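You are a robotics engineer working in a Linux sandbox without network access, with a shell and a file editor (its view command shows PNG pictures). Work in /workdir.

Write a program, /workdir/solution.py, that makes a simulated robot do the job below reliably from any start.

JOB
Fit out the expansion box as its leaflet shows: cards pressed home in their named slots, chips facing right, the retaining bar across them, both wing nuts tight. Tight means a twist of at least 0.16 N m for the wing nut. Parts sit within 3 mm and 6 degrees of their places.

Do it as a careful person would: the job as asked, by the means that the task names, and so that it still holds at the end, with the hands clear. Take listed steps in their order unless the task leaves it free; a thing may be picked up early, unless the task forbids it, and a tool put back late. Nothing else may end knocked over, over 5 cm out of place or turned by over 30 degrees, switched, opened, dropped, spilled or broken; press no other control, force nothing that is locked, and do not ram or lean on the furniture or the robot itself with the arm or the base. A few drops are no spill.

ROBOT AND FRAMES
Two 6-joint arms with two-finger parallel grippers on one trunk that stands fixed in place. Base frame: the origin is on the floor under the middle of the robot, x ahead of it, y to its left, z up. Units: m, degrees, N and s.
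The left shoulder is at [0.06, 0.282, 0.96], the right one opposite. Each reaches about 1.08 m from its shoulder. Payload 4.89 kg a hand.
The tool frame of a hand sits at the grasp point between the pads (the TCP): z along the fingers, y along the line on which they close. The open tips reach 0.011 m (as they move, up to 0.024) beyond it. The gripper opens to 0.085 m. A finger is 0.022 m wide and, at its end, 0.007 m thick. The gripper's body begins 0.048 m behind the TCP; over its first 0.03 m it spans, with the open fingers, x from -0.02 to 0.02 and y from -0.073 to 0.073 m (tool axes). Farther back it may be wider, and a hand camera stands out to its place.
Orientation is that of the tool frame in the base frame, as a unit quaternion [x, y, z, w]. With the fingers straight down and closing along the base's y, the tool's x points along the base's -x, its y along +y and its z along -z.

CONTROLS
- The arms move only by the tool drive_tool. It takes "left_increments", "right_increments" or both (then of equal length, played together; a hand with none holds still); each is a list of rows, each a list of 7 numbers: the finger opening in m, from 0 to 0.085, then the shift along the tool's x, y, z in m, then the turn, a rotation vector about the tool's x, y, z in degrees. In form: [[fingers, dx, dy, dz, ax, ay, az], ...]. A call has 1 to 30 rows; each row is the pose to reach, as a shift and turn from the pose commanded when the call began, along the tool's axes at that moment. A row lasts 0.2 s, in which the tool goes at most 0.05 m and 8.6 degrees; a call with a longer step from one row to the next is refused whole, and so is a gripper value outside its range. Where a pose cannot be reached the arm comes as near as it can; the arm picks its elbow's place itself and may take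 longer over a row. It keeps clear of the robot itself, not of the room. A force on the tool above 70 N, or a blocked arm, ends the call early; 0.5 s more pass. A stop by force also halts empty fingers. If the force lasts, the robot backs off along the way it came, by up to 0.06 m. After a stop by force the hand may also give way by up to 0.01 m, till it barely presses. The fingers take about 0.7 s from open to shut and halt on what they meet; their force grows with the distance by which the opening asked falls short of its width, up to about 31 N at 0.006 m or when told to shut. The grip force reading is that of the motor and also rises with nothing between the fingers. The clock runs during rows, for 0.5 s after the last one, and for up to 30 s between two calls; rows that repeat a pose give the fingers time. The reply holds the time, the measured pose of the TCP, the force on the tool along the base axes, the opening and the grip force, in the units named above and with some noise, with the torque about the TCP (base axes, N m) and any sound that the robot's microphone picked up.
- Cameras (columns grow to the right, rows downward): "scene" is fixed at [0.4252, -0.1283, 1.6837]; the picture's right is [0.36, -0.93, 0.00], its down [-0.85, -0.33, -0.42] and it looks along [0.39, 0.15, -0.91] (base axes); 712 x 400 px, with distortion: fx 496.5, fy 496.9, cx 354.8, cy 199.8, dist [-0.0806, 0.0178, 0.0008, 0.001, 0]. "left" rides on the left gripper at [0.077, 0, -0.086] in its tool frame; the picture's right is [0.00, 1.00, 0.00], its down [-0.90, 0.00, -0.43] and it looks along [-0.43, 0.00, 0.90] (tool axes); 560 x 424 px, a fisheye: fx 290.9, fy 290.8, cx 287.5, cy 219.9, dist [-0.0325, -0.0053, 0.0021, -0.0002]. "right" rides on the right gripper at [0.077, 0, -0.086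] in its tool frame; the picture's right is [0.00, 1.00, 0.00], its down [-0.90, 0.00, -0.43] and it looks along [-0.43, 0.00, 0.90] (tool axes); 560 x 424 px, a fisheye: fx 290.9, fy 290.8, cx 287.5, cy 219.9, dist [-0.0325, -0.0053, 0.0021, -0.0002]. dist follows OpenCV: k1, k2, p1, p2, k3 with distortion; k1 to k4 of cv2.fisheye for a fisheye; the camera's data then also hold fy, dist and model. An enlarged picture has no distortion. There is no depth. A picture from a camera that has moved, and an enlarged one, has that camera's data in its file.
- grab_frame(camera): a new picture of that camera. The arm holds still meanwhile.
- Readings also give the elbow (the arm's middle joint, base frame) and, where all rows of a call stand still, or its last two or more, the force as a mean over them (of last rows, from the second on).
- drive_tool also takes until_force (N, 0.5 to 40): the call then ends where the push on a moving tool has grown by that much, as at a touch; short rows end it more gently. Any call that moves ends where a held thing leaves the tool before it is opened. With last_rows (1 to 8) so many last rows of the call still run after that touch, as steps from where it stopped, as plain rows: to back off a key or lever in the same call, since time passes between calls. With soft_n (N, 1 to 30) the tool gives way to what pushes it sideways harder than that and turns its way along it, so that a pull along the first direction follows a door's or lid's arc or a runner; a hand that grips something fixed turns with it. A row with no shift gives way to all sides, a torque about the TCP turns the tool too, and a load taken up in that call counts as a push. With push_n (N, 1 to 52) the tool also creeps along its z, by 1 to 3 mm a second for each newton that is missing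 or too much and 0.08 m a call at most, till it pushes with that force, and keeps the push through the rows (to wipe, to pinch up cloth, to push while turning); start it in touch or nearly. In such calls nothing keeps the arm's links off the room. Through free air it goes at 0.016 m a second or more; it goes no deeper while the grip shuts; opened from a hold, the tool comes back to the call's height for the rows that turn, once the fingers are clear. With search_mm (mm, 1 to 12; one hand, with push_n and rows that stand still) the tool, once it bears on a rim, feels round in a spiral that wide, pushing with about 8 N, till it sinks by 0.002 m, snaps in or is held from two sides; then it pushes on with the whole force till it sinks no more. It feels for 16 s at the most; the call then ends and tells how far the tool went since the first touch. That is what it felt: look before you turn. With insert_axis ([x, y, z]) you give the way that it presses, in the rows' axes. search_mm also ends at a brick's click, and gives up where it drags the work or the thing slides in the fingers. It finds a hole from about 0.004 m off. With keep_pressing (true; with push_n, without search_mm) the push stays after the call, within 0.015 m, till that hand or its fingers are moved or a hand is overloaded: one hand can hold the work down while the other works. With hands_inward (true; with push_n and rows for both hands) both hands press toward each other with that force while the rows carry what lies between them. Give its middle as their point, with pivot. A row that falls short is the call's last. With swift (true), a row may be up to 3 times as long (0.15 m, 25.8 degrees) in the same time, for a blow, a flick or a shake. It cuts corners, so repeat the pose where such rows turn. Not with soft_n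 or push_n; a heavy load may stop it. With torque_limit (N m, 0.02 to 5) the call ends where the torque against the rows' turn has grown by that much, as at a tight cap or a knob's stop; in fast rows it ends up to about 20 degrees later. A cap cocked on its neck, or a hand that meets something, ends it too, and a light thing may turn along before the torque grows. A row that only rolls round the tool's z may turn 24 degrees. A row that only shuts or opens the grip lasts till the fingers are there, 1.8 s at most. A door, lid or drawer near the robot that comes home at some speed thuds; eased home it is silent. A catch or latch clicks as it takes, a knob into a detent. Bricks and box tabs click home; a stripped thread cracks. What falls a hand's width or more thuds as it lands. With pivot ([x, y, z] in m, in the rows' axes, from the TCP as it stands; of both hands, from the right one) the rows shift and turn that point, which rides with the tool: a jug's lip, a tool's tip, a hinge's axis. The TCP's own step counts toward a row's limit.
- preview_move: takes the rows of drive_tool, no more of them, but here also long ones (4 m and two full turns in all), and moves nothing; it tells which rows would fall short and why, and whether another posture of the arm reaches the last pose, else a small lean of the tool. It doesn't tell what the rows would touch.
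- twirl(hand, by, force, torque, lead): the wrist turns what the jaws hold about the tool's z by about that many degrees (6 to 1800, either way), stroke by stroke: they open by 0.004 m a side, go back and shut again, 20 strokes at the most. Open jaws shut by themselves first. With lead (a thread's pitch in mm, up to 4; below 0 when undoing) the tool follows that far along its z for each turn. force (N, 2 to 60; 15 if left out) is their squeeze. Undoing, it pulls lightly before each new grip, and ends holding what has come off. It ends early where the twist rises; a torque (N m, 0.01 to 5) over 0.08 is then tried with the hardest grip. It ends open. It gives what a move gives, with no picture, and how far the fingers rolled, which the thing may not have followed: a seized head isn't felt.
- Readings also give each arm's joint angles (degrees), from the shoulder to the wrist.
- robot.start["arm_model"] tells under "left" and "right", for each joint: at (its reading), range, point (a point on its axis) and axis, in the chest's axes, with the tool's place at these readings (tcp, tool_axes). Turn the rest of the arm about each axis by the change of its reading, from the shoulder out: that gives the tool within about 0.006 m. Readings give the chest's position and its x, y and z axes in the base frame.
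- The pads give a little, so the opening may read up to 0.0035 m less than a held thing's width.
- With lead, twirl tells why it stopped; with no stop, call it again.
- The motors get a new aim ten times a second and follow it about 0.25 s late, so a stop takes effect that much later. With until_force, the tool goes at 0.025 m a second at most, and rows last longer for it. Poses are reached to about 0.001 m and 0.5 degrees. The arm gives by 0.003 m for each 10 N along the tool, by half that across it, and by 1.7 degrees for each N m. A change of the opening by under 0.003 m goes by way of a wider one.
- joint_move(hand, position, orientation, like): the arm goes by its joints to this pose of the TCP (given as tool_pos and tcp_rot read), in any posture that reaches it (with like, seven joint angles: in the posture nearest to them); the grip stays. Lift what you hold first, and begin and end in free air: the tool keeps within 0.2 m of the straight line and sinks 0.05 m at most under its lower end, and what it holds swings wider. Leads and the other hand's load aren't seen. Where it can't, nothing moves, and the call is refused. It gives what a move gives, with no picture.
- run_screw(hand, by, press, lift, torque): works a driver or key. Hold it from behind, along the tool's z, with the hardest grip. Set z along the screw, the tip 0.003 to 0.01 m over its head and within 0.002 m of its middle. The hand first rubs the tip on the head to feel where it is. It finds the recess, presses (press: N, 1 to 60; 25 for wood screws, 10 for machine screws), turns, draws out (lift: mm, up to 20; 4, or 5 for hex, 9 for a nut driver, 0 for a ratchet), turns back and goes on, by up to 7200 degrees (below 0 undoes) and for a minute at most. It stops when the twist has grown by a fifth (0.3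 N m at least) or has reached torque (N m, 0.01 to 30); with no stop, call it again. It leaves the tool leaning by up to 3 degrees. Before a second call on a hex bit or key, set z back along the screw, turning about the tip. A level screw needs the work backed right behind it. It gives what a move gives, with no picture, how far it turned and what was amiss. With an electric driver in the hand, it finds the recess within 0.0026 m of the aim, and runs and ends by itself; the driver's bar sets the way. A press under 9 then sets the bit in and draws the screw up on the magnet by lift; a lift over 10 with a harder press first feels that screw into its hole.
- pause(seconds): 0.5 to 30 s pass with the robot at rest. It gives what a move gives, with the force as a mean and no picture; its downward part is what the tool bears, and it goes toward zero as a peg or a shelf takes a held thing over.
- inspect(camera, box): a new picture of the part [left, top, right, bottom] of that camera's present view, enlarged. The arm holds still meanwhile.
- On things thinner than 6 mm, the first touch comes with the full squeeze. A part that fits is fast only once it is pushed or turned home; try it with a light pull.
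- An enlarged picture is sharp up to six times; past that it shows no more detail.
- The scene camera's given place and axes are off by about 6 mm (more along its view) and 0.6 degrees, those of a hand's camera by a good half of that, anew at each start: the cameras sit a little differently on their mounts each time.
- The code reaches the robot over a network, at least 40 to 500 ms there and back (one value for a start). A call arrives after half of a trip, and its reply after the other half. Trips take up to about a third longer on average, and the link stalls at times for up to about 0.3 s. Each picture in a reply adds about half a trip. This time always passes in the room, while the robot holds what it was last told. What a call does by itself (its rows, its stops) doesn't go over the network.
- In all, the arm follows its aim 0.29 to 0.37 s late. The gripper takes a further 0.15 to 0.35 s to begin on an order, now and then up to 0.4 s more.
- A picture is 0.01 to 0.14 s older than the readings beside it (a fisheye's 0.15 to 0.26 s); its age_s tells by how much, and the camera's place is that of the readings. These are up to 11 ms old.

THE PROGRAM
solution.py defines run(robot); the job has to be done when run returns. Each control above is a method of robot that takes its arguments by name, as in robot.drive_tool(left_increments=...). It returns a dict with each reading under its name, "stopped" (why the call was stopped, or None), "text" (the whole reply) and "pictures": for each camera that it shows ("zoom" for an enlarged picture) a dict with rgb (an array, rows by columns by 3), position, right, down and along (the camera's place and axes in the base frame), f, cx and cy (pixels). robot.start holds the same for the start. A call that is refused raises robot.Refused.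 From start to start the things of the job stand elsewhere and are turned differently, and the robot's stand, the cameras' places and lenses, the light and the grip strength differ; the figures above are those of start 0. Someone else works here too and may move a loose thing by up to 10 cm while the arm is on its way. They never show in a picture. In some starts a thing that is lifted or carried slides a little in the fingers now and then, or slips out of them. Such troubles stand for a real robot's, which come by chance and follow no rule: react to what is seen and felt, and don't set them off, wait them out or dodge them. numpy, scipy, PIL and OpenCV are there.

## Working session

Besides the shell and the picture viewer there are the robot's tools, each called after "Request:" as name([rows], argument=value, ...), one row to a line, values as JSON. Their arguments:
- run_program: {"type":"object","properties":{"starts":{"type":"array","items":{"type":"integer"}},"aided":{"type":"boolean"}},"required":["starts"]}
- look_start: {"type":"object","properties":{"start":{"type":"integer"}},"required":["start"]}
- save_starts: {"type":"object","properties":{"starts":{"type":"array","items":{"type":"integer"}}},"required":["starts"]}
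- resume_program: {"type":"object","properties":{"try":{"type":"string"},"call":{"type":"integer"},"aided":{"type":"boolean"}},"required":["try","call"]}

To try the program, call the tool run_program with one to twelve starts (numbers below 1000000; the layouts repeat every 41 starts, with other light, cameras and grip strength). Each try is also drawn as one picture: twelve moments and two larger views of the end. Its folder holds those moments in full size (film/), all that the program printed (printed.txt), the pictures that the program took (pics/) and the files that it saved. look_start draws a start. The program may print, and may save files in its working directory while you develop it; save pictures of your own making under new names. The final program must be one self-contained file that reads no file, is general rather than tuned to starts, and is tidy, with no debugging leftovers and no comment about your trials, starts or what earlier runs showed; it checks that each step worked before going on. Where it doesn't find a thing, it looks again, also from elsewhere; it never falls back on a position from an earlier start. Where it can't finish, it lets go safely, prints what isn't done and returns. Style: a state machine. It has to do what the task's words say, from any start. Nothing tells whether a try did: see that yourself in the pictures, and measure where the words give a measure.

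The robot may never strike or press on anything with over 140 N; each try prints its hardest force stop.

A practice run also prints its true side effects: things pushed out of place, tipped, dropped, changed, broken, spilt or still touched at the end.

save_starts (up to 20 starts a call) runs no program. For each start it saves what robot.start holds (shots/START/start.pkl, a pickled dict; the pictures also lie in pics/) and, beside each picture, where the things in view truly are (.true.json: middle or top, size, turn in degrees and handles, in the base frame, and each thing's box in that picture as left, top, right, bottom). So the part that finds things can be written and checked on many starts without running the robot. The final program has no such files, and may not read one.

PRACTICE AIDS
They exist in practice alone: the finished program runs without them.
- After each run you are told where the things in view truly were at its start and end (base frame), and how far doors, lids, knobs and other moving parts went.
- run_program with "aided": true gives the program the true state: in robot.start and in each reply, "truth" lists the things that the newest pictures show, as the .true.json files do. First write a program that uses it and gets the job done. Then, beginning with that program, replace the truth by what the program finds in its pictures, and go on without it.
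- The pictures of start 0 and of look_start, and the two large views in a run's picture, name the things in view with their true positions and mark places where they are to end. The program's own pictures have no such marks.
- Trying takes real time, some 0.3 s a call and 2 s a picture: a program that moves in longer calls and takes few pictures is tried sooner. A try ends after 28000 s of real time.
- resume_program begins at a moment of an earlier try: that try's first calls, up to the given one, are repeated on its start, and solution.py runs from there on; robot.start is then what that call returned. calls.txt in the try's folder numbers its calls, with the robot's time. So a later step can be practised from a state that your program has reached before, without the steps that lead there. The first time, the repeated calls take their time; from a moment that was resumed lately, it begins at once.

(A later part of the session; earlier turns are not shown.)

```bash
cd /workdir; cat dev/src/a_head.py dev/src/c_parts.py
```

```text
"""Fits out the expansion box: five cards, the retaining bar, two wing nuts.

Poses are 4 x 4 matrices, in the base frame unless named otherwise; units are m, degrees and N.
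A solid is a pair of corners (low, high) of a block in its owner's frame.
"""
import itertools
from dataclasses import dataclass, field, replace
from functools import cache, cached_property
from operator import attrgetter, itemgetter

import cv2
import numpy as np
from numpy.linalg import inv, norm
from scipy.spatial.transform import Rotation

UP = np.array([0.0, 0.0, 1.0])
NO_POINTS = np.zeros((0, 3))
RANK = itemgetter(0)        # options are compared by their first entry


# ---------------------------------------------------------------------------------------- poses

def pose(position=(0, 0, 0), turn=(0, 0, 0)):
    """A pose from a position and a rotation vector."""
    result = np.eye(4)
    result[:3, :3] = cv2.Rodrigues(np.radians(np.array(turn, float)))[0]
    result[:3, 3] = position
    return result


def level(position, yaw):
    return pose(position, UP * yaw)


def spin(yaw):
    return pose(turn=UP * yaw)


def put(frame, points):
    """Points given in a frame, as that frame's parent sees them."""
    return np.asarray(points, float) @ frame[:3, :3].T + frame[:3, 3]


def shifted(frame, shift):
    return pose(shift) @ frame


def turned(frame, point, turn):
    """A pose turned about a point of the base frame."""
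    return pose(point, turn) @ pose(-np.asarray(point)) @ frame


def turn_of(frame):
    return Rotation.from_matrix(frame[:3, :3]).as_rotvec(degrees=True)


def tilt(frame):
    """How far a pose's z is from straight up."""
    return np.degrees(np.arccos(np.clip(frame[2, 2], -1, 1)))


def heading(vector):
    return np.degrees(np.arctan2(vector[1], vector[0]))


def direction(yaw):
    return np.array([np.cos(np.radians(yaw)), np.sin(np.radians(yaw)), 0.0])


def between(first, last, share):
    """The pose so far along the straight way from one pose to another."""
    result = first @ pose(turn=share * turn_of(inv(first) @ last))
    result[:3, 3] += share * (last[:3, 3] - first[:3, 3])
    return result


def tool_pose(point, yaw, lean=0.0, depth=0.0):
    """The tool with its fingers down and its camera facing along yaw. A lean tips the fingers
    that way too. The point lies on the tool's axis, depth beyond the TCP."""
    return level(point, yaw) @ pose(turn=(0, 180 - lean, 0)) @ pose((0, 0, -depth))


# --------------------------------------------------------------------------------------- solids

def block(x, y, z):
    """A solid from three spans; a single number stands for a span of that much each way."""
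    return np.array([(-s, s) if np.isscalar(s) else sorted(s) for s in (x, y, z)], float).T


def corners(solids):
    return np.array([c for solid in solids for c in itertools.product(*solid.T)])


def shell(solids, spacing=0.008):
    """Points spread over the faces of solids."""
    points = []
    for low, high in solids:
        steps = [np.linspace(a, b, int((b - a) / spacing) + 2) for a, b in zip(low, high)]
        grid = np.stack(np.meshgrid(*steps), -1).reshape(-1, 3)
        points.append(grid[((grid == low) | (grid == high)).any(1)])
    return np.concatenate(points)


def distance(points, solids, most):
    """The least distance from points to solids, up to a most; below 0 where one lies inside."""
    points = np.ascontiguousarray(points.T)
    for low, high in solids:
        out = np.maximum(low[:, None] - points, points - high[:, None])
        out = out[:, out.max(0) < most]
        most = (norm(np.maximum(out, 0), axis=0) + np.minimum(out.max(0), 0)).min(initial=most)
    return most


def gap_to(things, points, most):
    """The same for things, each a pose with its solids."""
    return min((distance(put(inv(frame), points), solids, most) for frame, solids in things), default=most)


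def entry(eye, rays, solids):
    """How many times its length each ray must be drawn out from the eye to meet a solid."""
    solids = np.asarray(solids)
    a, b = ((solids[:, k] - eye) / (rays[:, None] + 1e-12) for k in (0, 1))
    enter, leave = np.minimum(a, b).max(2), np.maximum(a, b).min(2)
    return np.where((enter < leave) & (enter > 0), enter, np.inf).min(1)


def hidden(eye, points, solids):
    """Which points have a solid between them and the eye."""
    return entry(eye, points - eye, solids) < 1 - 0.0015 / norm(points - eye, axis=1)


def filling(solids, spacing):
    """Grains that fill solids. A grain is two vectors: its place and its areas as seen along x, y and z."""
    grains = []
    for low, high in solids:
        size = high - low
        cells = list(itertools.product(*[(np.arange(count) + 0.5) / count for count in np.ceil(size / spacing)]))
        grains += [(low + size * cell, size.prod() / size / len(cells)) for cell in cells]
    return np.array(grains)


def rectangle(x, y):
    (x0, y0, _), (x1, y1, _) = block(x, y, 0)
    return [(x0, y0), (x1, y0), (x1, y1), (x0, y1)]


def circle(radius, x=0.0, count=16):
    """A counter-clockwise outline whose sides touch a circle."""
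    reach = radius / np.cos(np.pi / count)
    return [(reach * direction(yaw))[:2] + (x, 0) for yaw in np.arange(count) * 360 / count]


def prism(outline, top, bottom=None, spacing=0.004, frame=np.eye(4)):
    """Edge samples of an outline (counter-clockwise; clockwise for a hole) drawn out along z.
    A sample is four vectors: its place, its direction and the normals of the two faces that meet there."""
    def line(first, last, *faces):
        count = max(1, round(norm(last - first) / spacing))
        return [(first + (last - first) * (k + 0.5) / count, (last - first) / norm(last - first), *faces)
                for k in range(count)]

    points = np.c_[outline, np.zeros(len(outline))]
    sides = np.cross(np.roll(points, -1, 0) - points, UP)
    sides /= norm(sides, axis=1, keepdims=True)
    samples = []
    for first, last, side, earlier in zip(points, np.roll(points, -1, 0), sides, np.roll(sides, 1, 0)):
        samples += line(first + top * UP, last + top * UP, UP, UP if bottom is None else side)
        if bottom is not None:
            samples += line(first + bottom * UP, last + bottom * UP, -UP, side)
            if top - bottom > spacing and side @ earlier < 0.5:
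                samples += line(first + bottom * UP, first + top * UP, side, earlier)
    samples = np.array(samples) @ frame[:3, :3].T
    samples[:, 0] += frame[:3, 3]
    return samples


def stressed(edges, axis, weight):
    """Edge samples in which those that run along an axis count so many times."""
    return np.repeat(edges, np.where(np.abs(edges[:, 1, axis]) > 0.9, weight, 1), axis=0)


def patch(colour, xs, ys, z):
    """Spots of a colour on a grid. A spot is two vectors: its place and its colour."""
    return np.array([((x, y, z), colour) for x in xs for y in ys], float)


# ------------------------------------------------------------------------------------ the parts
# Box: origin on the table under the tub's middle, slots along x, labels on the -y side.
# Card: origin on top of the handle, chips toward +x. Bar: origin on its top, length along x.
# Nut: origin under the hub, wings along x.

TABLE_HEIGHT = 0.74          # a first guess; it is measured on the box
# Colours are shares of red, green and blue, less a third each, with the box's cream as white.
COLOURS = {"memory": (-0.115, 0.125, -0.01), "video": (-0.145, -0.04, 0.185), "sound": (0.24, -0.12, -0.12),
           "disk": (0.15, 0.065, -0.215), "printer": (-0.03, -0.13, 0.16)}    # in the order of slots and steps
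GREEN, STEEL, WOOD = COLOURS["memory"], (-0.022, -0.002, 0.024), (0.07, 0.007, -0.077)
SLOT_X = {name: 0.036 * (index - 2) for index, name in enumerate(COLOURS)}
POST_X = (-0.104, 0.104)
MAIN_BOARD, RIM, GUIDE_TOP, STUD_TOP = 0.0117, 0.062, 0.066, 0.119
LABEL_Y = (-0.07854, -0.06466)
CARD_HOME, CARD_IN_HOLDER, CARD_HEIGHT, BOARD_HEIGHT = 0.104, 0.091, 0.086, 0.077
BAR_HOME, BAR_ON_REST, BAR_THICKNESS = 0.113, 0.023, 0.008
HUB_HEIGHT, HUB_WIDTH, WING_SPAN = 0.009, 0.013, 0.033

BOX_SOLIDS = np.array(
    [block(0.115, (-0.08, -0.06), (0, RIM)), block(0.115, (0.06, 0.0628), (0, RIM))]
    + [block((s * 0.112, s * 0.115), 0.06, (0, RIM)) for s in (1, -1)]
    + [block((x - r, x + r), r, (0, top)) for x in POST_X
       for r, top in ((0.0055, 0.103), (0.003, STUD_TOP))]
    + [block((x - 0.005, x + 0.005), (s * 0.051, s * 0.06), (0, GUIDE_TOP))
       for x in SLOT_X.values() for s in (1, -1)])
TUB_SOLIDS = np.array([block(0.112, 0.06, (0, MAIN_BOARD))]
                      + [block((x - 0.005, x + 0.005), (-0.042, 0.022), (0, 0.025)) for x in SLOT_X.values()])
CARD_SOLIDS = np.array([block(0.006, 0.027, (-0.016, 0)), block(0.0008, 0.055, (-BOARD_HEIGHT, -0.008)),
                        block(0.0008, (-0.038, 0.018), (-CARD_HEIGHT, -BOARD_HEIGHT))])
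BAR_SOLIDS = np.array([block(0.114, 0.01, (-BAR_THICKNESS, 0))])
NUT_SOLIDS = np.array([block(0.0045, 0.0045, (0, HUB_HEIGHT))]
                      + [block((s * 0.009, s * 0.015), 0.0015, (0.006, 0.015)) for s in (1, -1)])
HOLDER_SOLIDS = np.array([block(0.03, 0.045, (-CARD_IN_HOLDER, -0.067))])    # the stretch around one card
REST_SOLIDS = np.array([block(0.08, 0.025, (-BAR_ON_REST, -0.018))]
                       + [block((s * 0.062, s * 0.078), 0.025, (-0.018, -BAR_THICKNESS)) for s in (1, -1)])


@dataclass(eq=False)
class Model:
    """What a camera is to see of a thing."""
    solids: np.ndarray
    edges: np.ndarray
    spots: np.ndarray
    trust: float            # the share of its edges that a true fit bears out


NO_SPOTS = np.zeros((0, 2, 3))
BOX = Model(
    BOX_SOLIDS,
    np.concatenate([prism(rectangle((x - 0.01644, x + 0.01644), LABEL_Y), RIM) for x in SLOT_X.values()]
                   + [stressed(prism(outline, z, spacing=0.006), 1, 2) for outline, z in (
                       (rectangle(0.1149, (-0.08, 0.0628)), RIM), (rectangle(0.112, 0.06), RIM),
                       (rectangle(0.0921, 0.0361), MAIN_BOARD))]),
    np.concatenate([patch(0.7 * np.array(COLOURS[name]), x + np.linspace(-0.013, 0.013, 3), (-0.076, -0.067), RIM)
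                    for name, x in SLOT_X.items()]
                   + [patch(GREEN, (-0.054, -0.018, 0.018, 0.054), (-0.015, 0.015), MAIN_BOARD)]),
    0.45)

CARD_EDGES = stressed(np.concatenate([prism(rectangle(0.0058, 0.0267), -0.0003, -0.0155),
                                      prism(rectangle(0.0008, 0.0551), -0.008, -BOARD_HEIGHT)]), 0, 5)
BAR_MODEL = Model(
    BAR_SOLIDS,
    np.concatenate([stressed(prism(rectangle(0.114, 0.01), 0, -0.0077, 0.005), 1, 2)]
                   + [prism(circle(0.00385, x)[::-1], 0) for x in POST_X]),
    patch(STEEL, np.linspace(-0.094, 0.094, 9), (-0.006, 0.006), 0), 0.74)
WING = [(0.0063, 0.0018), (0.012, 0.004), (0.0165, 0.01), (0.0165, 0.015), (0.014, 0.017), (0.01, 0.016),
        (0.0053, 0.0087)]
NUT_MODEL = Model(
    NUT_SOLIDS,
    np.concatenate([prism(circle(0.00575), HUB_HEIGHT), prism(circle(0.00306), HUB_HEIGHT), prism(circle(0.007), 0)]
                   + [prism(WING, 0.0016, -0.0016, 0.0015, spin(yaw) @ pose(turn=(90, 0, 0)))
                      for yaw in (0, 180)]),
    NO_SPOTS, 0.8)


# Models for a part that may show any of its sides.
UPSIDE_DOWN = pose(turn=(0, 180, 0))
CARD_OUTLINE = [(-0.0551, -0.008), (-0.0551, -BOARD_HEIGHT), (-0.038, -BOARD_HEIGHT), (-0.038, -CARD_HEIGHT),
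                (0.018, -CARD_HEIGHT), (0.018, -BOARD_HEIGHT), (0.0551, -BOARD_HEIGHT), (0.0551, -0.008)]
LOOSE_CARD = Model(
    CARD_SOLIDS,
    np.concatenate([prism(rectangle(0.0058, 0.0267), -0.0003, -0.0155, 0.002),
                    prism(CARD_OUTLINE, 0.0008, -0.0008, frame=spin(90) @ pose(turn=(90, 0, 0)))]),
    NO_SPOTS, 0.6)
LOOSE_BAR = Model(
    BAR_SOLIDS,
    np.concatenate([BAR_MODEL.edges] + [prism(circle(0.00385, x)[::-1], 0.0077, frame=UPSIDE_DOWN) for x in POST_X]),
    NO_SPOTS, 0.56)
BAR_ON_EDGE = Model(         # its sides mirror the table, so that only the face on top is to be seen
    BAR_SOLIDS,
    stressed(prism(rectangle(0.114, 0.0042), 0.01, frame=pose((0, 0, -0.004), (-90, 0, 0))), 2, 3),
    np.array([((x, 0.01, -0.004), STEEL) for x in np.linspace(-0.108, 0.108, 19)]), 0.7)
LOOSE_NUT = Model(
    np.vstack([NUT_SOLIDS, [block(0.0064, 0.0028, (0, 0.001))]]),
    np.concatenate([NUT_MODEL.edges] + [prism(circle(radius), 0, frame=UPSIDE_DOWN) for radius in (0.007, 0.0035)]),
    NO_SPOTS, 0.77)


def card_model(colour):
    return Model(CARD_SOLIDS, CARD_EDGES, np.concatenate(
        [patch(colour, (-0.0045, 0.0045), np.linspace(-0.024, 0.024, 7), 0),
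         patch(colour, (0,), (-0.05, -0.04, 0.04, 0.05), -0.008)]), 0.66)


@dataclass(eq=False)
class Grasp:
    tool: np.ndarray        # the tool's pose in the part's frame
    width: float            # of the part between the pads
    opening: float          # of the fingers as they come and go
    cost: float
    firm: bool = False      # it serves to set the part in, not just to take it up or to pass it on


def firm_grasps(point, yaw, most_lean, width, room, cost, sink=0.0, corner=0.0):
    """Grasps from above, leaning either way and with the camera on either side. The finger tips pass
    the point by sink; where they lean, it lies by corner below their middle."""
    tools = [tool_pose(point, yaw, lean, tip_depth(width) - sink) @ pose((-corner * min(lean / 15, 1), 0, 0))
             for lean in range(0, most_lean + 1, 5)]
    return [Grasp(spin(side) @ tool @ spin(roll), width, width + room, cost, True)
            for tool in tools for side in (0, 180) for roll in (0, 180)]


def pinches(shape, face, width, room, cost):
    """Grasps from all round of two opposite faces, given as the flat solid midway between them.
    The more of them the pads cover, and the nearer to the part's middle, the less a grasp costs."""
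    size = np.ptp(face, axis=0)
    frame = pose(face.mean(0), ((0, 0, 90), (0, 0, 0), (90, 0, 0))[size.argmin()])
    marks = shell([face], np.sort(size)[1] / 16)
    hand, whole = [*hand_solids(width + 0.003), *hand_solids(width + room)], np.sort(size)[1:].prod()
    found = []
    for turn in range(0, 360, 15):
        aim = frame @ pose(turn=(0, turn, 0))
        across, _, along = put(inv(aim), marks).T
        for offset in np.linspace(-1, 1, 7 if whole > 1e-4 else 3) * (across.max() + 0.0045):
            under, least = np.abs(across - offset) < 0.01, min(4e-5, 0.4 * whole)
            for tip in along[under].min() + np.array([0.003, 0.0042, 0.006, 0.009, 0.014, 0.022, 0.032]):
                tool, covered = aim @ pose((offset, 0, tip - tip_depth(width))), under & (along < tip - 0.0005)
                area = whole * covered.mean()
                if area > least and distance(put(inv(tool), shape.skin), hand, 0.001) > 0.0008:
                    lever = norm(marks[covered].mean(0) - shape.middle)
                    price = cost + 4 * lever + 0.7 * max(1 - area / min(whole, 4e-4), 0)
                    found += [Grasp(tool @ spin(roll), width, width + room, price) for roll in (0, 180)]
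                    least = 1.35 * area
    return found


def askew(shape, grasp):
    """Grasps like this one with the hand tipped sideways, so that one finger reaches deeper."""
    for skew in (-27, -18, -9, 9, 18, 27) if grasp.width > 0.015 else (-12, 12):
        tip = np.array([0, -np.sign(skew) * grasp.width / 2, tip_depth(grasp.width)])
        tool = grasp.tool @ pose(tip, (skew, 0, 0)) @ pose(-tip)
        x, y, z = put(inv(tool), shape.skin).T
        y = y[(np.abs(x) < 0.011) & (z < tip[2]) & (np.abs(y) < grasp.opening / 2)]
        if len(y):
            tool, narrower = tool @ pose((0, y.min() / 2 + y.max() / 2, 0)), max(grasp.width - np.ptp(y), 0)
            other = Grasp(tool, grasp.width - narrower, grasp.opening - narrower, grasp.cost + 0.5 + abs(skew) / 25)
            if narrower < 0.12 * grasp.width + 0.003 \
                    and distance(put(inv(tool), shape.skin), hand_solids(other.opening), 0.001) > 0.0008:
                yield other


def nut_pinches(place):
    """Grasps from all round of a nut that lies anyhow, with the finger tips right down on the ground.
    The best take the wing tips and come from the nut's top, for they let the hand stand it up."""
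    for skew in sorted(range(-180, 180, 15), key=lambda skew: abs(np.sin(np.radians(skew)))):
        frame = spin(heading(place[:3, 0]) + 90 + skew)
        x, y, z = put(inv(frame) @ place, NUT_MODEL.edges[:, 0]).T
        width, touch = np.ptp(y), x[y < y.min() + 0.001].mean() / 2 + x[y > y.max() - 0.001].mean() / 2
        for (sink, cost), lean in itertools.product(((0.0012, 0), (-0.0008, 0.5)), range(0, 41, 10)):
            corner = (touch - np.interp(lean, (0, 10, 40), (0.011, 0.004, 0.001)), y.min() + width / 2, z.min() - sink)
            tool = inv(place) @ frame @ tool_pose(corner, 0, lean, tip_depth(width)) @ pose((-0.011, 0, 0))
            cost += max(112 - tilt(tool), 0) / 15 if skew % 180 == 0 else 4 + min(abs(skew % 90 - 90), skew % 90) / 45
            yield from (Grasp(tool @ spin(roll), width, width + 0.009, cost) for roll in (0, 180))


CARD_GRASPS = [grasp for sink, cost in ((0.025, 0), (0.02, 0.1), (0.014, 0.3), (0.008, 0.6))
               for grasp in firm_grasps((0, 0, -0.008), 90, 30, 0.012, 0.01, cost, sink)]
BAR_GRASPS = [grasp for z, reach, cost in ((-0.013, 0.047, 0), (-0.006, 0.075, 0.7))
              for x in np.linspace(-reach, reach, 5)
              for grasp in firm_grasps((x, 0, z), 0, 30, 0.02, 0.016, cost + abs(x) * 5, 0, 0.008)]
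NUT_GRASPS = [grasp for yaw, width, cost in ((90, WING_SPAN, 0), (0, HUB_WIDTH, 0.3), (20, HUB_WIDTH, 0.8),
                                            (-20, HUB_WIDTH, 0.8))
              for grasp in firm_grasps((0, 0, 0.002), yaw, 40, width, 0.013, cost, 0, 0.008)]
# A face that may be pinched comes with the part's width there, the room for the fingers, and a cost.
CARD_FACES = [(block(0, 0.027, (-0.016, 0)), 0.012, 0.012, 0),
              (block(0, 0.055, (-BOARD_HEIGHT, -0.008)), 0.0045, 0.018, 0.1),
              (block(0, 0.055, (-BOARD_HEIGHT, -0.008)), 0.0045, 0.009, 0.6),
              (block(0.006, 0, (-0.016, 0)), 0.0534, 0.012, 0),
              (block(0.006, 0, (-0.016, 0)), 0.0534, 0.006, 0.7),
              (block(0.006, 0.027, (-0.008, -0.008)), 0.016, 0.012, 0.4),
              (block(0.006, 0.027, (-0.008, -0.008)), 0.016, 0.006, 1.1),
              (block(0.0008, (0.027, 0.055), (-0.0425, -0.0425)), 0.069, 0.009, 0.9),
              (block(0.0008, (-0.055, -0.038), (-0.0425, -0.0425)), 0.069, 0.009, 0.9),
              (block(0.0008, (0.018, 0.027), (-0.0385, -0.0385)), BOARD_HEIGHT, 0.008, 1.1),
              (block(0.0008, (-0.01, -0.01), (-CARD_HEIGHT, -BOARD_HEIGHT)), 0.056, 0.009, 0.9)]
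BAR_FACES = [(block(0.105, 0, (-BAR_THICKNESS, 0)), 0.02, 0.016, 0),
             (block(0.105, 0.01, (-0.004, -0.004)), BAR_THICKNESS, 0.016, 0)]


@dataclass(eq=False)
class Shape:
    """What all parts of a kind share."""
    solids: np.ndarray
    loose: Model
    grasps: list            # with which it can be set in
    faces: list             # by which it can at least be taken up or passed on
    rest: float             # height of the origin over the table where the part is laid out
    stand: np.ndarray       # solids of what it is laid out on
    lift: float             # how far it must rise there to be free
    entry: float            # how far over its place it first meets the box
    release: float          # how far over its place it is let go
    play: tuple             # how far it may shift and turn in the fingers
    turns: tuple            # the yaws in which it fits its place
    sweep: tuple = (0,)     # yaws that it passes through while it is set in

    @cached_property
    def points(self):
        return shell(self.solids, 0.015)

    @cached_property
    def skin(self):
        return shell(self.solids, 0.003)

    @cached_property
    def middle(self):
        return corners(self.solids).min(0) / 2 + corners(self.solids).max(0) / 2

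    @cached_property
    def half(self):
        return np.ptp(corners(self.solids), axis=0) / 2

    @cached_property
    def radius(self):
        return norm(corners(self.solids) - self.middle, axis=1).max()

    @cached_property
    def makeshifts(self):
        square = [grasp for face in self.faces for grasp in pinches(self, *face)]
        return sorted(square + [other for grasp in square for other in askew(self, grasp)], key=attrgetter("cost"))

    @cached_property
    def grains(self):
        return filling(self.solids, min(self.radius / 6, 0.0115))

    @cached_property
    def area(self):
        """The most that it shows of itself."""
        return self.grains[:, 1].sum(0).max()


CARD = Shape(CARD_SOLIDS, LOOSE_CARD, CARD_GRASPS, CARD_FACES, CARD_IN_HOLDER, HOLDER_SOLIDS, lift=0.092,
             entry=GUIDE_TOP + BOARD_HEIGHT - CARD_HOME, release=0, play=(0.0015, 0.004, 0.016, 5, 1, 1), turns=(0,))
BAR = Shape(BAR_SOLIDS, LOOSE_BAR, BAR_GRASPS, BAR_FACES, BAR_ON_REST, REST_SOLIDS, lift=0.03,
            entry=STUD_TOP + BAR_THICKNESS - BAR_HOME, release=0.006, play=(0.004, 0.0015, 0.012, 1.5, 6, 1),
            turns=(0, 180))
NUT = Shape(NUT_SOLIDS, LOOSE_NUT, NUT_GRASPS, [], 0, (), lift=0.03,
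            entry=STUD_TOP - BAR_HOME, release=STUD_TOP - BAR_HOME, play=(0.0015, 0.003, 0.01, 10, 3, 3),
            turns=tuple(range(0, 360, 15)), sweep=(0, -45, -90))


@dataclass(eq=False)
class Part:
    name: str
    shape: Shape
    seat: np.ndarray            # its place, in the box's frame
    model: Model
    colour: tuple
    origin: np.ndarray = None   # where it was first seen
    pose: np.ndarray = None     # where it is; None while that is not known
    lost: np.ndarray = None     # the point at which it went missing
    failed: list = field(default_factory=list)      # grasps that did not work, and makeshifts that were used
    shoved: list = field(default_factory=list)      # directions in which it was pushed
    misses: int = 0             # tries to set it in that did not work
    strayed: bool = False       # it has gone missing at some time
    seated: bool = False
    done: bool = False

    def cost(self, grasp):
        """A grasp counts for less with each one like it that did not work."""
        return grasp.cost + 0.5 * sum(norm(turn_of(inv(grasp.tool) @ failed.tool)) < 20 for failed in self.failed)

    def go_missing(self, place):
        self.pose, self.lost = None, put(place, self.shape.middle)
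        self.strayed, self.seated, self.done = True, False, False


def parts_in_order():
    return ([Part(f"{name} card", CARD, pose((SLOT_X[name], 0, CARD_HOME)), card_model(colour), colour)
             for name, colour in COLOURS.items()]
            + [Part("retaining bar", BAR, pose((0, 0, BAR_HOME)), BAR_MODEL, STEEL)]
            + [Part(f"{side} wing nut", NUT, pose((x, 0, BAR_HOME)), NUT_MODEL, STEEL)
               for side, x in zip(("left", "right"), POST_X)])
```

```bash
cd /workdir; cat dev/src/d_arm.py dev/src/f_loose.py; sed -n 115,140p runs/055_start230/calls.txt | cut -c1-200; ls runs/055_start230/pics | grep png | sed -n 35,50p
```

```text
# ------------------------------------------------------------------------------- arm and camera

class Trouble(Exception):
    """A step did not work out; the state machine looks again and repeats it."""


class Arm:
    """One arm with its gripper and camera. aim is the pose last commanded, tool the one measured."""

    def __init__(self, robot, name):
        self.robot, self.name, self.side = robot, name, SIDES[name]
        self.shoulder = SHOULDER * (1, -self.side, 1)
        self.partner = None     # the other arm
        self.lens = robot.start["pictures"][name]
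        self.mount, self.balance, self.calibrated = CAMERA_MOUNT, np.float32([0.92, 0.965, 1.125]), False
        self.snaps = 0          # those heard during this arm's calls, less the pops
        self.note(robot.start)
        self.aim, self.opening, self.still = self.tool, min(self.width, WIDE_OPEN), True
        self.trail = []         # the way back, after a move that was barred
        self.load = None        # the part in the fingers
        self.grasp = None       # how it was taken
        self.held = None        # its pose in the tool's frame
        self.slipped = False    # there was a sign that it has left the fingers

    def listen(self, reply):
        """A card snaps as it becomes fast, and pops as it comes loose."""
        heard = " ".join(line for line in reply["text"].splitlines() if line.startswith("heard"))
        self.snaps += heard.count("snap") - heard.count("pop")
        return reply

    def note(self, reply):
        self.tool = pose(reply[f"{self.name}_tool_pos"])
        self.tool[:3, :3] = Rotation.from_quat(reply[f"{self.name}_tcp_rot"]).as_matrix()
        self.width = reply[f"{self.name}_grip_width"]
        self.force = np.array(reply.get(f"{self.name}_mean force", reply[f"{self.name}_contact_force"]))
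        self.moment = np.array(reply[f"{self.name}_moment"])
        self.listen(reply)

    def posture(self, tool):
        return posture(self.side, tool)

    def cargo(self):
        """Points on what the hand holds, in the tool's frame."""
        return put(self.held, self.load.shape.points) if self.load else NO_POINTS

    def hold(self):
        """The grasp as it has turned out."""
        return replace(self.grasp, tool=inv(self.held))

    def has_lost_hold(self):
        """Shut fingers are enough to tell, unless they held a mere board."""
        return self.width < 0.001 and (self.slipped or self.grasp.width > 0.007)

    def drive(self, tools, **options):
        """Runs through poses, one to a row. Returns whether a touch or a twist ended it early."""
        while tools:
            steps = [inv(self.aim) @ tool for tool in tools[:30]]
            steps = list(itertools.takewhile(lambda step: norm(turn_of(step)) < 170, steps))
            rows = [[float(v) for v in (self.opening, *step[:3, 3], *turn_of(step))] for step in steps]
            reply = self.robot.drive_tool(**{f"{self.name}_increments": rows}, **options)
            self.note(reply)
            way, tools = [self.aim, *tools[:len(rows)]], tools[len(rows):]
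            self.aim, self.still = way[-1], False
            miss = inv(self.aim) @ self.tool
            short = "short by" in reply["text"] and (norm(miss[:3, 3]) > 0.004 or norm(turn_of(miss)) > 2.5)
            if reply["stopped"] or short:
                self.aim = self.tool
            self.slipped = "held thing left" in str(reply["stopped"])
            if self.load and (self.slipped or self.has_lost_hold()):
                raise Trouble(f"the {self.load.name} slipped out of the {self.name} hand")
            if reply["stopped"] and options:
                return True
            if reply["stopped"] or short:
                self.trail = way[np.argmin([norm(tool - self.tool) for tool in way])::-1][:4]
                raise Trouble(f"the {self.name} arm: {reply['stopped'] or 'a move fell short'}")
        return False

    def move(self, *goals, step=0.04, rest=2, **options):
        """Goes straight from pose to pose, then stands still for some rows."""
        tools = [self.aim]
        for goal in goals:
            start = tools[-1]
            change = inv(start) @ goal
            count = int(np.ceil(max(norm(change[:3, 3]) / step, norm(turn_of(change)) / 8) - 1e-6))
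            tools += [between(start, goal, (k + 1) / count) for k in range(count)]
        return self.drive(tools[1:] + [goals[-1]] * rest, **options)

    def back_off(self):
        trail, self.trail = self.trail, []
        if trail:
            self.move(*trail, step=0.02)

    def shift(self, shift, **options):
        return self.move(shifted(self.aim, shift), **options)

    def feel(self, shift, force=4.0, step=0.004):
        """Moves by a shift unless something bars the way; a passing jolt does not count."""
        goal = shifted(self.aim, shift)
        for _ in range(5):
            before = self.tool[:3, 3]
            if not self.move(goal, step=step, rest=0, until_force=force):
                return True
            if (self.tool[:3, 3] - before) @ shift < 0.001 * norm(shift):
                break
        return False

    def roll(self, angle, goal=None, **options):
        """Turns about the tool's z, by any angle, and ends at a goal close to that if there is one."""
        angles = np.linspace(0, angle, int(abs(angle) / 18) + 2)[1:]
        tools = [self.aim @ spin(part) for part in angles]
        if goal is not None:
            tools += [between(tools[-1], goal, 0.5), goal]
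        return self.drive(tools, **options)

    def come_to_rest(self):
        """Waits in free air until the tool stands still."""
        if not self.still:
            for _ in range(4):
                before = self.tool
                self.wait()
                if norm((self.tool - before)[:3, 3]) < 0.0005:
                    break
            self.aim, self.still = self.tool, True

    def settle(self, goal, point):
        """Brings the measured pose to a goal, judged at a point of the tool's frame."""
        for _ in range(4):
            self.come_to_rest()
            error = put(goal, point) - put(self.tool, point)
            if norm(error[:2]) < 0.0004 and abs(error[2]) < 0.001 and norm(turn_of(goal @ inv(self.tool))) < 0.5:
                return
            self.move(goal, rest=1)

    def grip(self, opening):
        self.opening = opening
        self.drive([self.aim])

    def wait(self, seconds=0.5):
        self.note(self.robot.pause(seconds=seconds))

    def whole_view(self):
        self.come_to_rest()
        return View(self, self.listen(self.robot.grab_frame(camera=self.name))["pictures"][self.name])

    def view(self, points, margin=0.01):
        """An enlarged picture that takes in the points."""
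        self.come_to_rest()
        local = put(inv(self.tool @ self.mount), points)
        pixels = project(self.lens, local)
        size = np.array(self.lens["rgb"].shape[1::-1])
        half = np.ptp(pixels, axis=0).max() / 2 + margin * self.lens["f"] / norm(local, axis=1).min()
        half = np.clip(half, 40, 190)
        middle = np.clip((pixels.min(0) + pixels.max(0)) / 2, half, size - half)
        box = [int(v) for v in (*(middle - half), *(middle + half))]
        return View(self, self.listen(self.robot.inspect(camera=self.name, box=box))["pictures"]["zoom"])


# ------------------------------------------------------------------------- finding what has fallen

# Ways to lie on the table in which steel shows little of itself: model, roll, and how far to search round a rough fit.
FAINT_RESTS = {BAR: [(LOOSE_BAR, 0, 0.015, 2), (BAR_ON_EDGE, 90, 0.015, 2)],
               NUT: [(LOOSE_NUT, 0, 0.006, 90), (LOOSE_NUT, 180, 0.006, 90)]}


class Clue:
    """What a view says about where a part of some colour may be, given the things that are known.
    Of those, look-alikes may show that colour themselves."""

    def __init__(self, view, colour, things, lookalikes):
        self.view = view
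        rows, columns = np.mgrid[2:view.size[1]:4, 2:view.size[0]:4]
        rays = view.rays(np.c_[columns.ravel(), rows.ravel()])
        self.depth, lookalike = (
            cv2.resize(np.min([entry(put(inv(frame), view.eye), rays @ frame[:3, :3], solids)
                               for frame, solids in group], axis=0).reshape(rows.shape),
                       tuple(view.size), interpolation=cv2.INTER_NEAREST)
            for group in ([*view.hands, *things, *lookalikes], lookalikes))
        if colour == STEEL:
            sure = np.zeros(self.depth.shape, bool)
            likely = (likeness(view.tints, STEEL, 0.6) > 0.45) & (view.image.mean(2) > 0.55 * np.median(view.image))
        else:
            hue = np.divide(colour, norm(colour))
            strength = view.tints @ hue * (view.tints @ hue > 0.79 * norm(view.tints, axis=2))
            strength = cv2.medianBlur(np.float32(strength), 5)
            sure, likely = (cv2.morphologyEx(np.uint8(strength > least), cv2.MORPH_CLOSE, np.ones((15, 15))) > 0
                            for least in (norm(colour), max(0.4 * norm(colour), 1.75 * hue @ WOOD)))
        self.support = np.float32(np.where(sure | likely & (lookalike > self.depth), 1, np.where(likely, 0.1, -0.6)))

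    def blobs(self, area):
        """Where the colour shows on at least a tenth of an area: points on what is behind, nearest in size first."""
        mask = cv2.morphologyEx(np.uint8((self.support == 1) & (self.depth > 0.17) & (self.depth < 0.8)),
                                cv2.MORPH_OPEN, np.ones((3, 3)))
        count, labels = cv2.connectedComponents(cv2.dilate(mask, np.ones((15, 15))))
        found = []
        for label in range(1, count):
            rows, columns = np.nonzero((labels == label) & (mask > 0))
            depth = np.percentile(self.depth[rows, columns], 20)
            share = len(rows) * (depth / self.view.lens["f"]) ** 2 / area
            if 0.1 < share < 3:
                ray = self.view.rays(np.array([[columns.mean(), rows.mean()]]))[0]
                found.append((abs(np.log(share / 0.7)), self.view.eye + depth * ray))
        return [point for _, point in sorted(found, key=RANK)]

    def backing(self, points):
        """Up to 1 where points (in the camera's frame) show the colour, 0 where hidden, else below 0."""
        pixels = project(self.view.lens, points)
        index = self.view.index(pixels)
        return self.support[index] * (self.view.inside(pixels) & (norm(points, axis=-1) < self.depth[index] + 0.003))

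    def cover(self, grains, places):
        """For each of many poses, the solid angle that it accounts for, less that which speaks against it."""
        local = (inv(self.view.camera) @ places).astype(np.float32)
        points = np.float32(grains[:, 0]) @ local[:, :3, :3].transpose(0, 2, 1) + local[:, None, :3, 3]
        middles = points.mean(1, keepdims=True)
        sights = np.abs(middles @ local[:, :3, :3])[:, 0] / norm(middles, axis=2) ** 3
        return (self.backing(points) * (sights @ grains[:, 1].T)).sum(1)


def hunt_loose(clues, shape, point, reach):
    """Poses near a point, turned any way, that account for what the clues show; the best first."""
    generator = np.random.default_rng(0)
    size, back = shape.radius, pose(-shape.middle)
    points = point + generator.uniform(-reach, reach, (60000, 3))
    points = points[np.argsort(-sum(clue.backing(put(inv(clue.view.camera), points)) for clue in clues))[:1500]]
    places = np.tile(np.eye(4), (24000, 1, 1))
    places[:, :3, :3] = Rotation.random(len(places), random_state=0).as_matrix()
    places[:, :3, 3] = np.resize(points, (len(places), 3))

    def worth(places, tolerance=None):
        covered = sum(clue.cover(shape.grains, places @ back) * norm(point - clue.view.eye) ** 2 for clue in clues)
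        astray = sum(misfit(clue.view, shape.loose.edges, (), places @ back, tolerance) for clue in clues if tolerance)
        return covered / shape.area - astray

    def apart(places, worths, count):
        marks, kept = 0.7 * size * places[:, :3, :3] + places[:, :3, 3:], []
        for k in np.argsort(-worths)[:2000]:
            if len(kept) < count and (np.abs(marks[kept] - marks[k]).max((1, 2)) > 0.12 * size).all():
                kept.append(k)
        return places[kept]

    places = apart(places, worth(places), 300)
    for step, (count, brood, turn) in enumerate(((200, 16, 20), (100, 20, 14), (50, 30, 9), (12, 40, 6),
                                                 (30, 40, 8), (20, 50, 5), (10, 70, 3), (5, 90, 1.5))):
        if step == 4:
            places = np.concatenate([places @ pose(turn=(roll, 0, 0)) @ spin(yaw)
                                     for roll in (0, 90, 180, 270) for yaw in (0, 180)])
        spread = (*np.radians(turn) * np.maximum(shape.half, min(size, 0.04)), turn, turn, turn)
        young = np.concatenate([places, scatter(places, spread, brood * len(places), generator)])
        worths = worth(young, 0.003 if step >= 4 else None).reshape(-1, len(places))
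        places = apart(young[worths.argmax(0) * len(places) + np.arange(len(places))], worths.max(0), count)
    return places @ back


def locate_loose(clues, shape, point, blockers, table):
    """The best fit of a part that lies anyhow near a point: how far the views bear it out, and its pose."""
    views = [clue.view for clue in clues]

    def rated(guess, model=shape.loose, spread=(*np.maximum(shape.half / 12, 0.003), *[0.2 / shape.radius + 1] * 3)):
        place, share = locate(views, model, guess, spread, blockers)
        cover = np.mean([clue.cover(shape.grains, place[None])[0] * norm(point - clue.view.eye) ** 2 for clue in clues])
        plain = cover > 0.06 * shape.area or shape is NUT and share > 0.88
        if not plain or put(place, shape.points)[:, 2].min() < table - 0.004:
            return 0.0, place
        if shape is CARD:
            share += 0.03 * np.clip(chip_side(views, place, blockers), -2, 2)
        if shape is BAR:
            share *= min(bar_ends(views, model, place, blockers) / 0.44, 1)
        return share + shape.loose.trust - model.trust, place

    options = [rated(guess) for guess in hunt_loose(clues, shape, point, shape.radius + 0.02)]
    best = max(options, key=RANK)[1]
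    options += [rated(best @ spin(yaw)) for yaw in (0, 180)]
    for model, roll, shift, turn in FAINT_RESTS.get(shape, ()):
        guess = spin(heading(best[:3, 0])) @ pose(turn=(roll, 0, 0)) @ pose(-shape.middle)
        guess = shifted(guess, (*put(best, shape.middle)[:2], table - put(guess, shape.loose.edges[:, 0])[:, 2].min()))
        options.append(rated(guess, model, sliding(guess, shift, turn)))
    share, place = max(options, key=RANK)
    if shape is BAR and tilt(place) > 100:
        place = place @ pose((0, 0, -BAR_THICKNESS), (180, 0, 0))
    return share, place
115 200.5 s pause
116 203.4 s drive_tool
117 205.2 s drive_tool
118 206.7 s drive_tool
119 208.2 s drive_tool
120 212.2 s drive_tool
121 213.5 s pause
122 213.8 s inspect
123 215.8 s pause
124 216.1 s inspect
125 217.1 s inspect
126 220.5 s drive_tool
127 221.8 s pause
128 223.1 s pause
129 224.9 s drive_tool
130 226.0 s drive_tool
131 227.9 s drive_tool
132 229.3 s pause
133 229.6 s inspect
134 230.6 s inspect
135 232.7 s drive_tool
136 234.0 s pause
137 234.3 s inspect
138 237.2 s drive_tool
139 238.5 s pause
140 238.9 s inspect
126_zoom.png
129_zoom.png
132_zoom.png
137_zoom.png
150_zoom.png
152_zoom.png
153_zoom.png
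162_zoom.png
163_zoom.png
166_zoom.png
170_zoom.png
173_zoom.png
176_zoom.png
180_zoom.png
184_zoom.png
187_zoom.png
```

```bash
cd /workdir; python3 -c "
from PIL import Image
d='runs/055_start230/pics/'
fs=['150_zoom.png','162_zoom.png','163_zoom.png','166_zoom.png','173_zoom.png','176_zoom.png']
ims=[Image.open(d+f).convert('RGB').resize((500,500)) for f in fs]
W=Image.new('RGB',(1500,1000))
for i,m in enumerate(ims): W.paste(m,((i%3)*500,(i//3)*500))
W.save('/tmp/m230.png')
"
```

```text
(no output)
```

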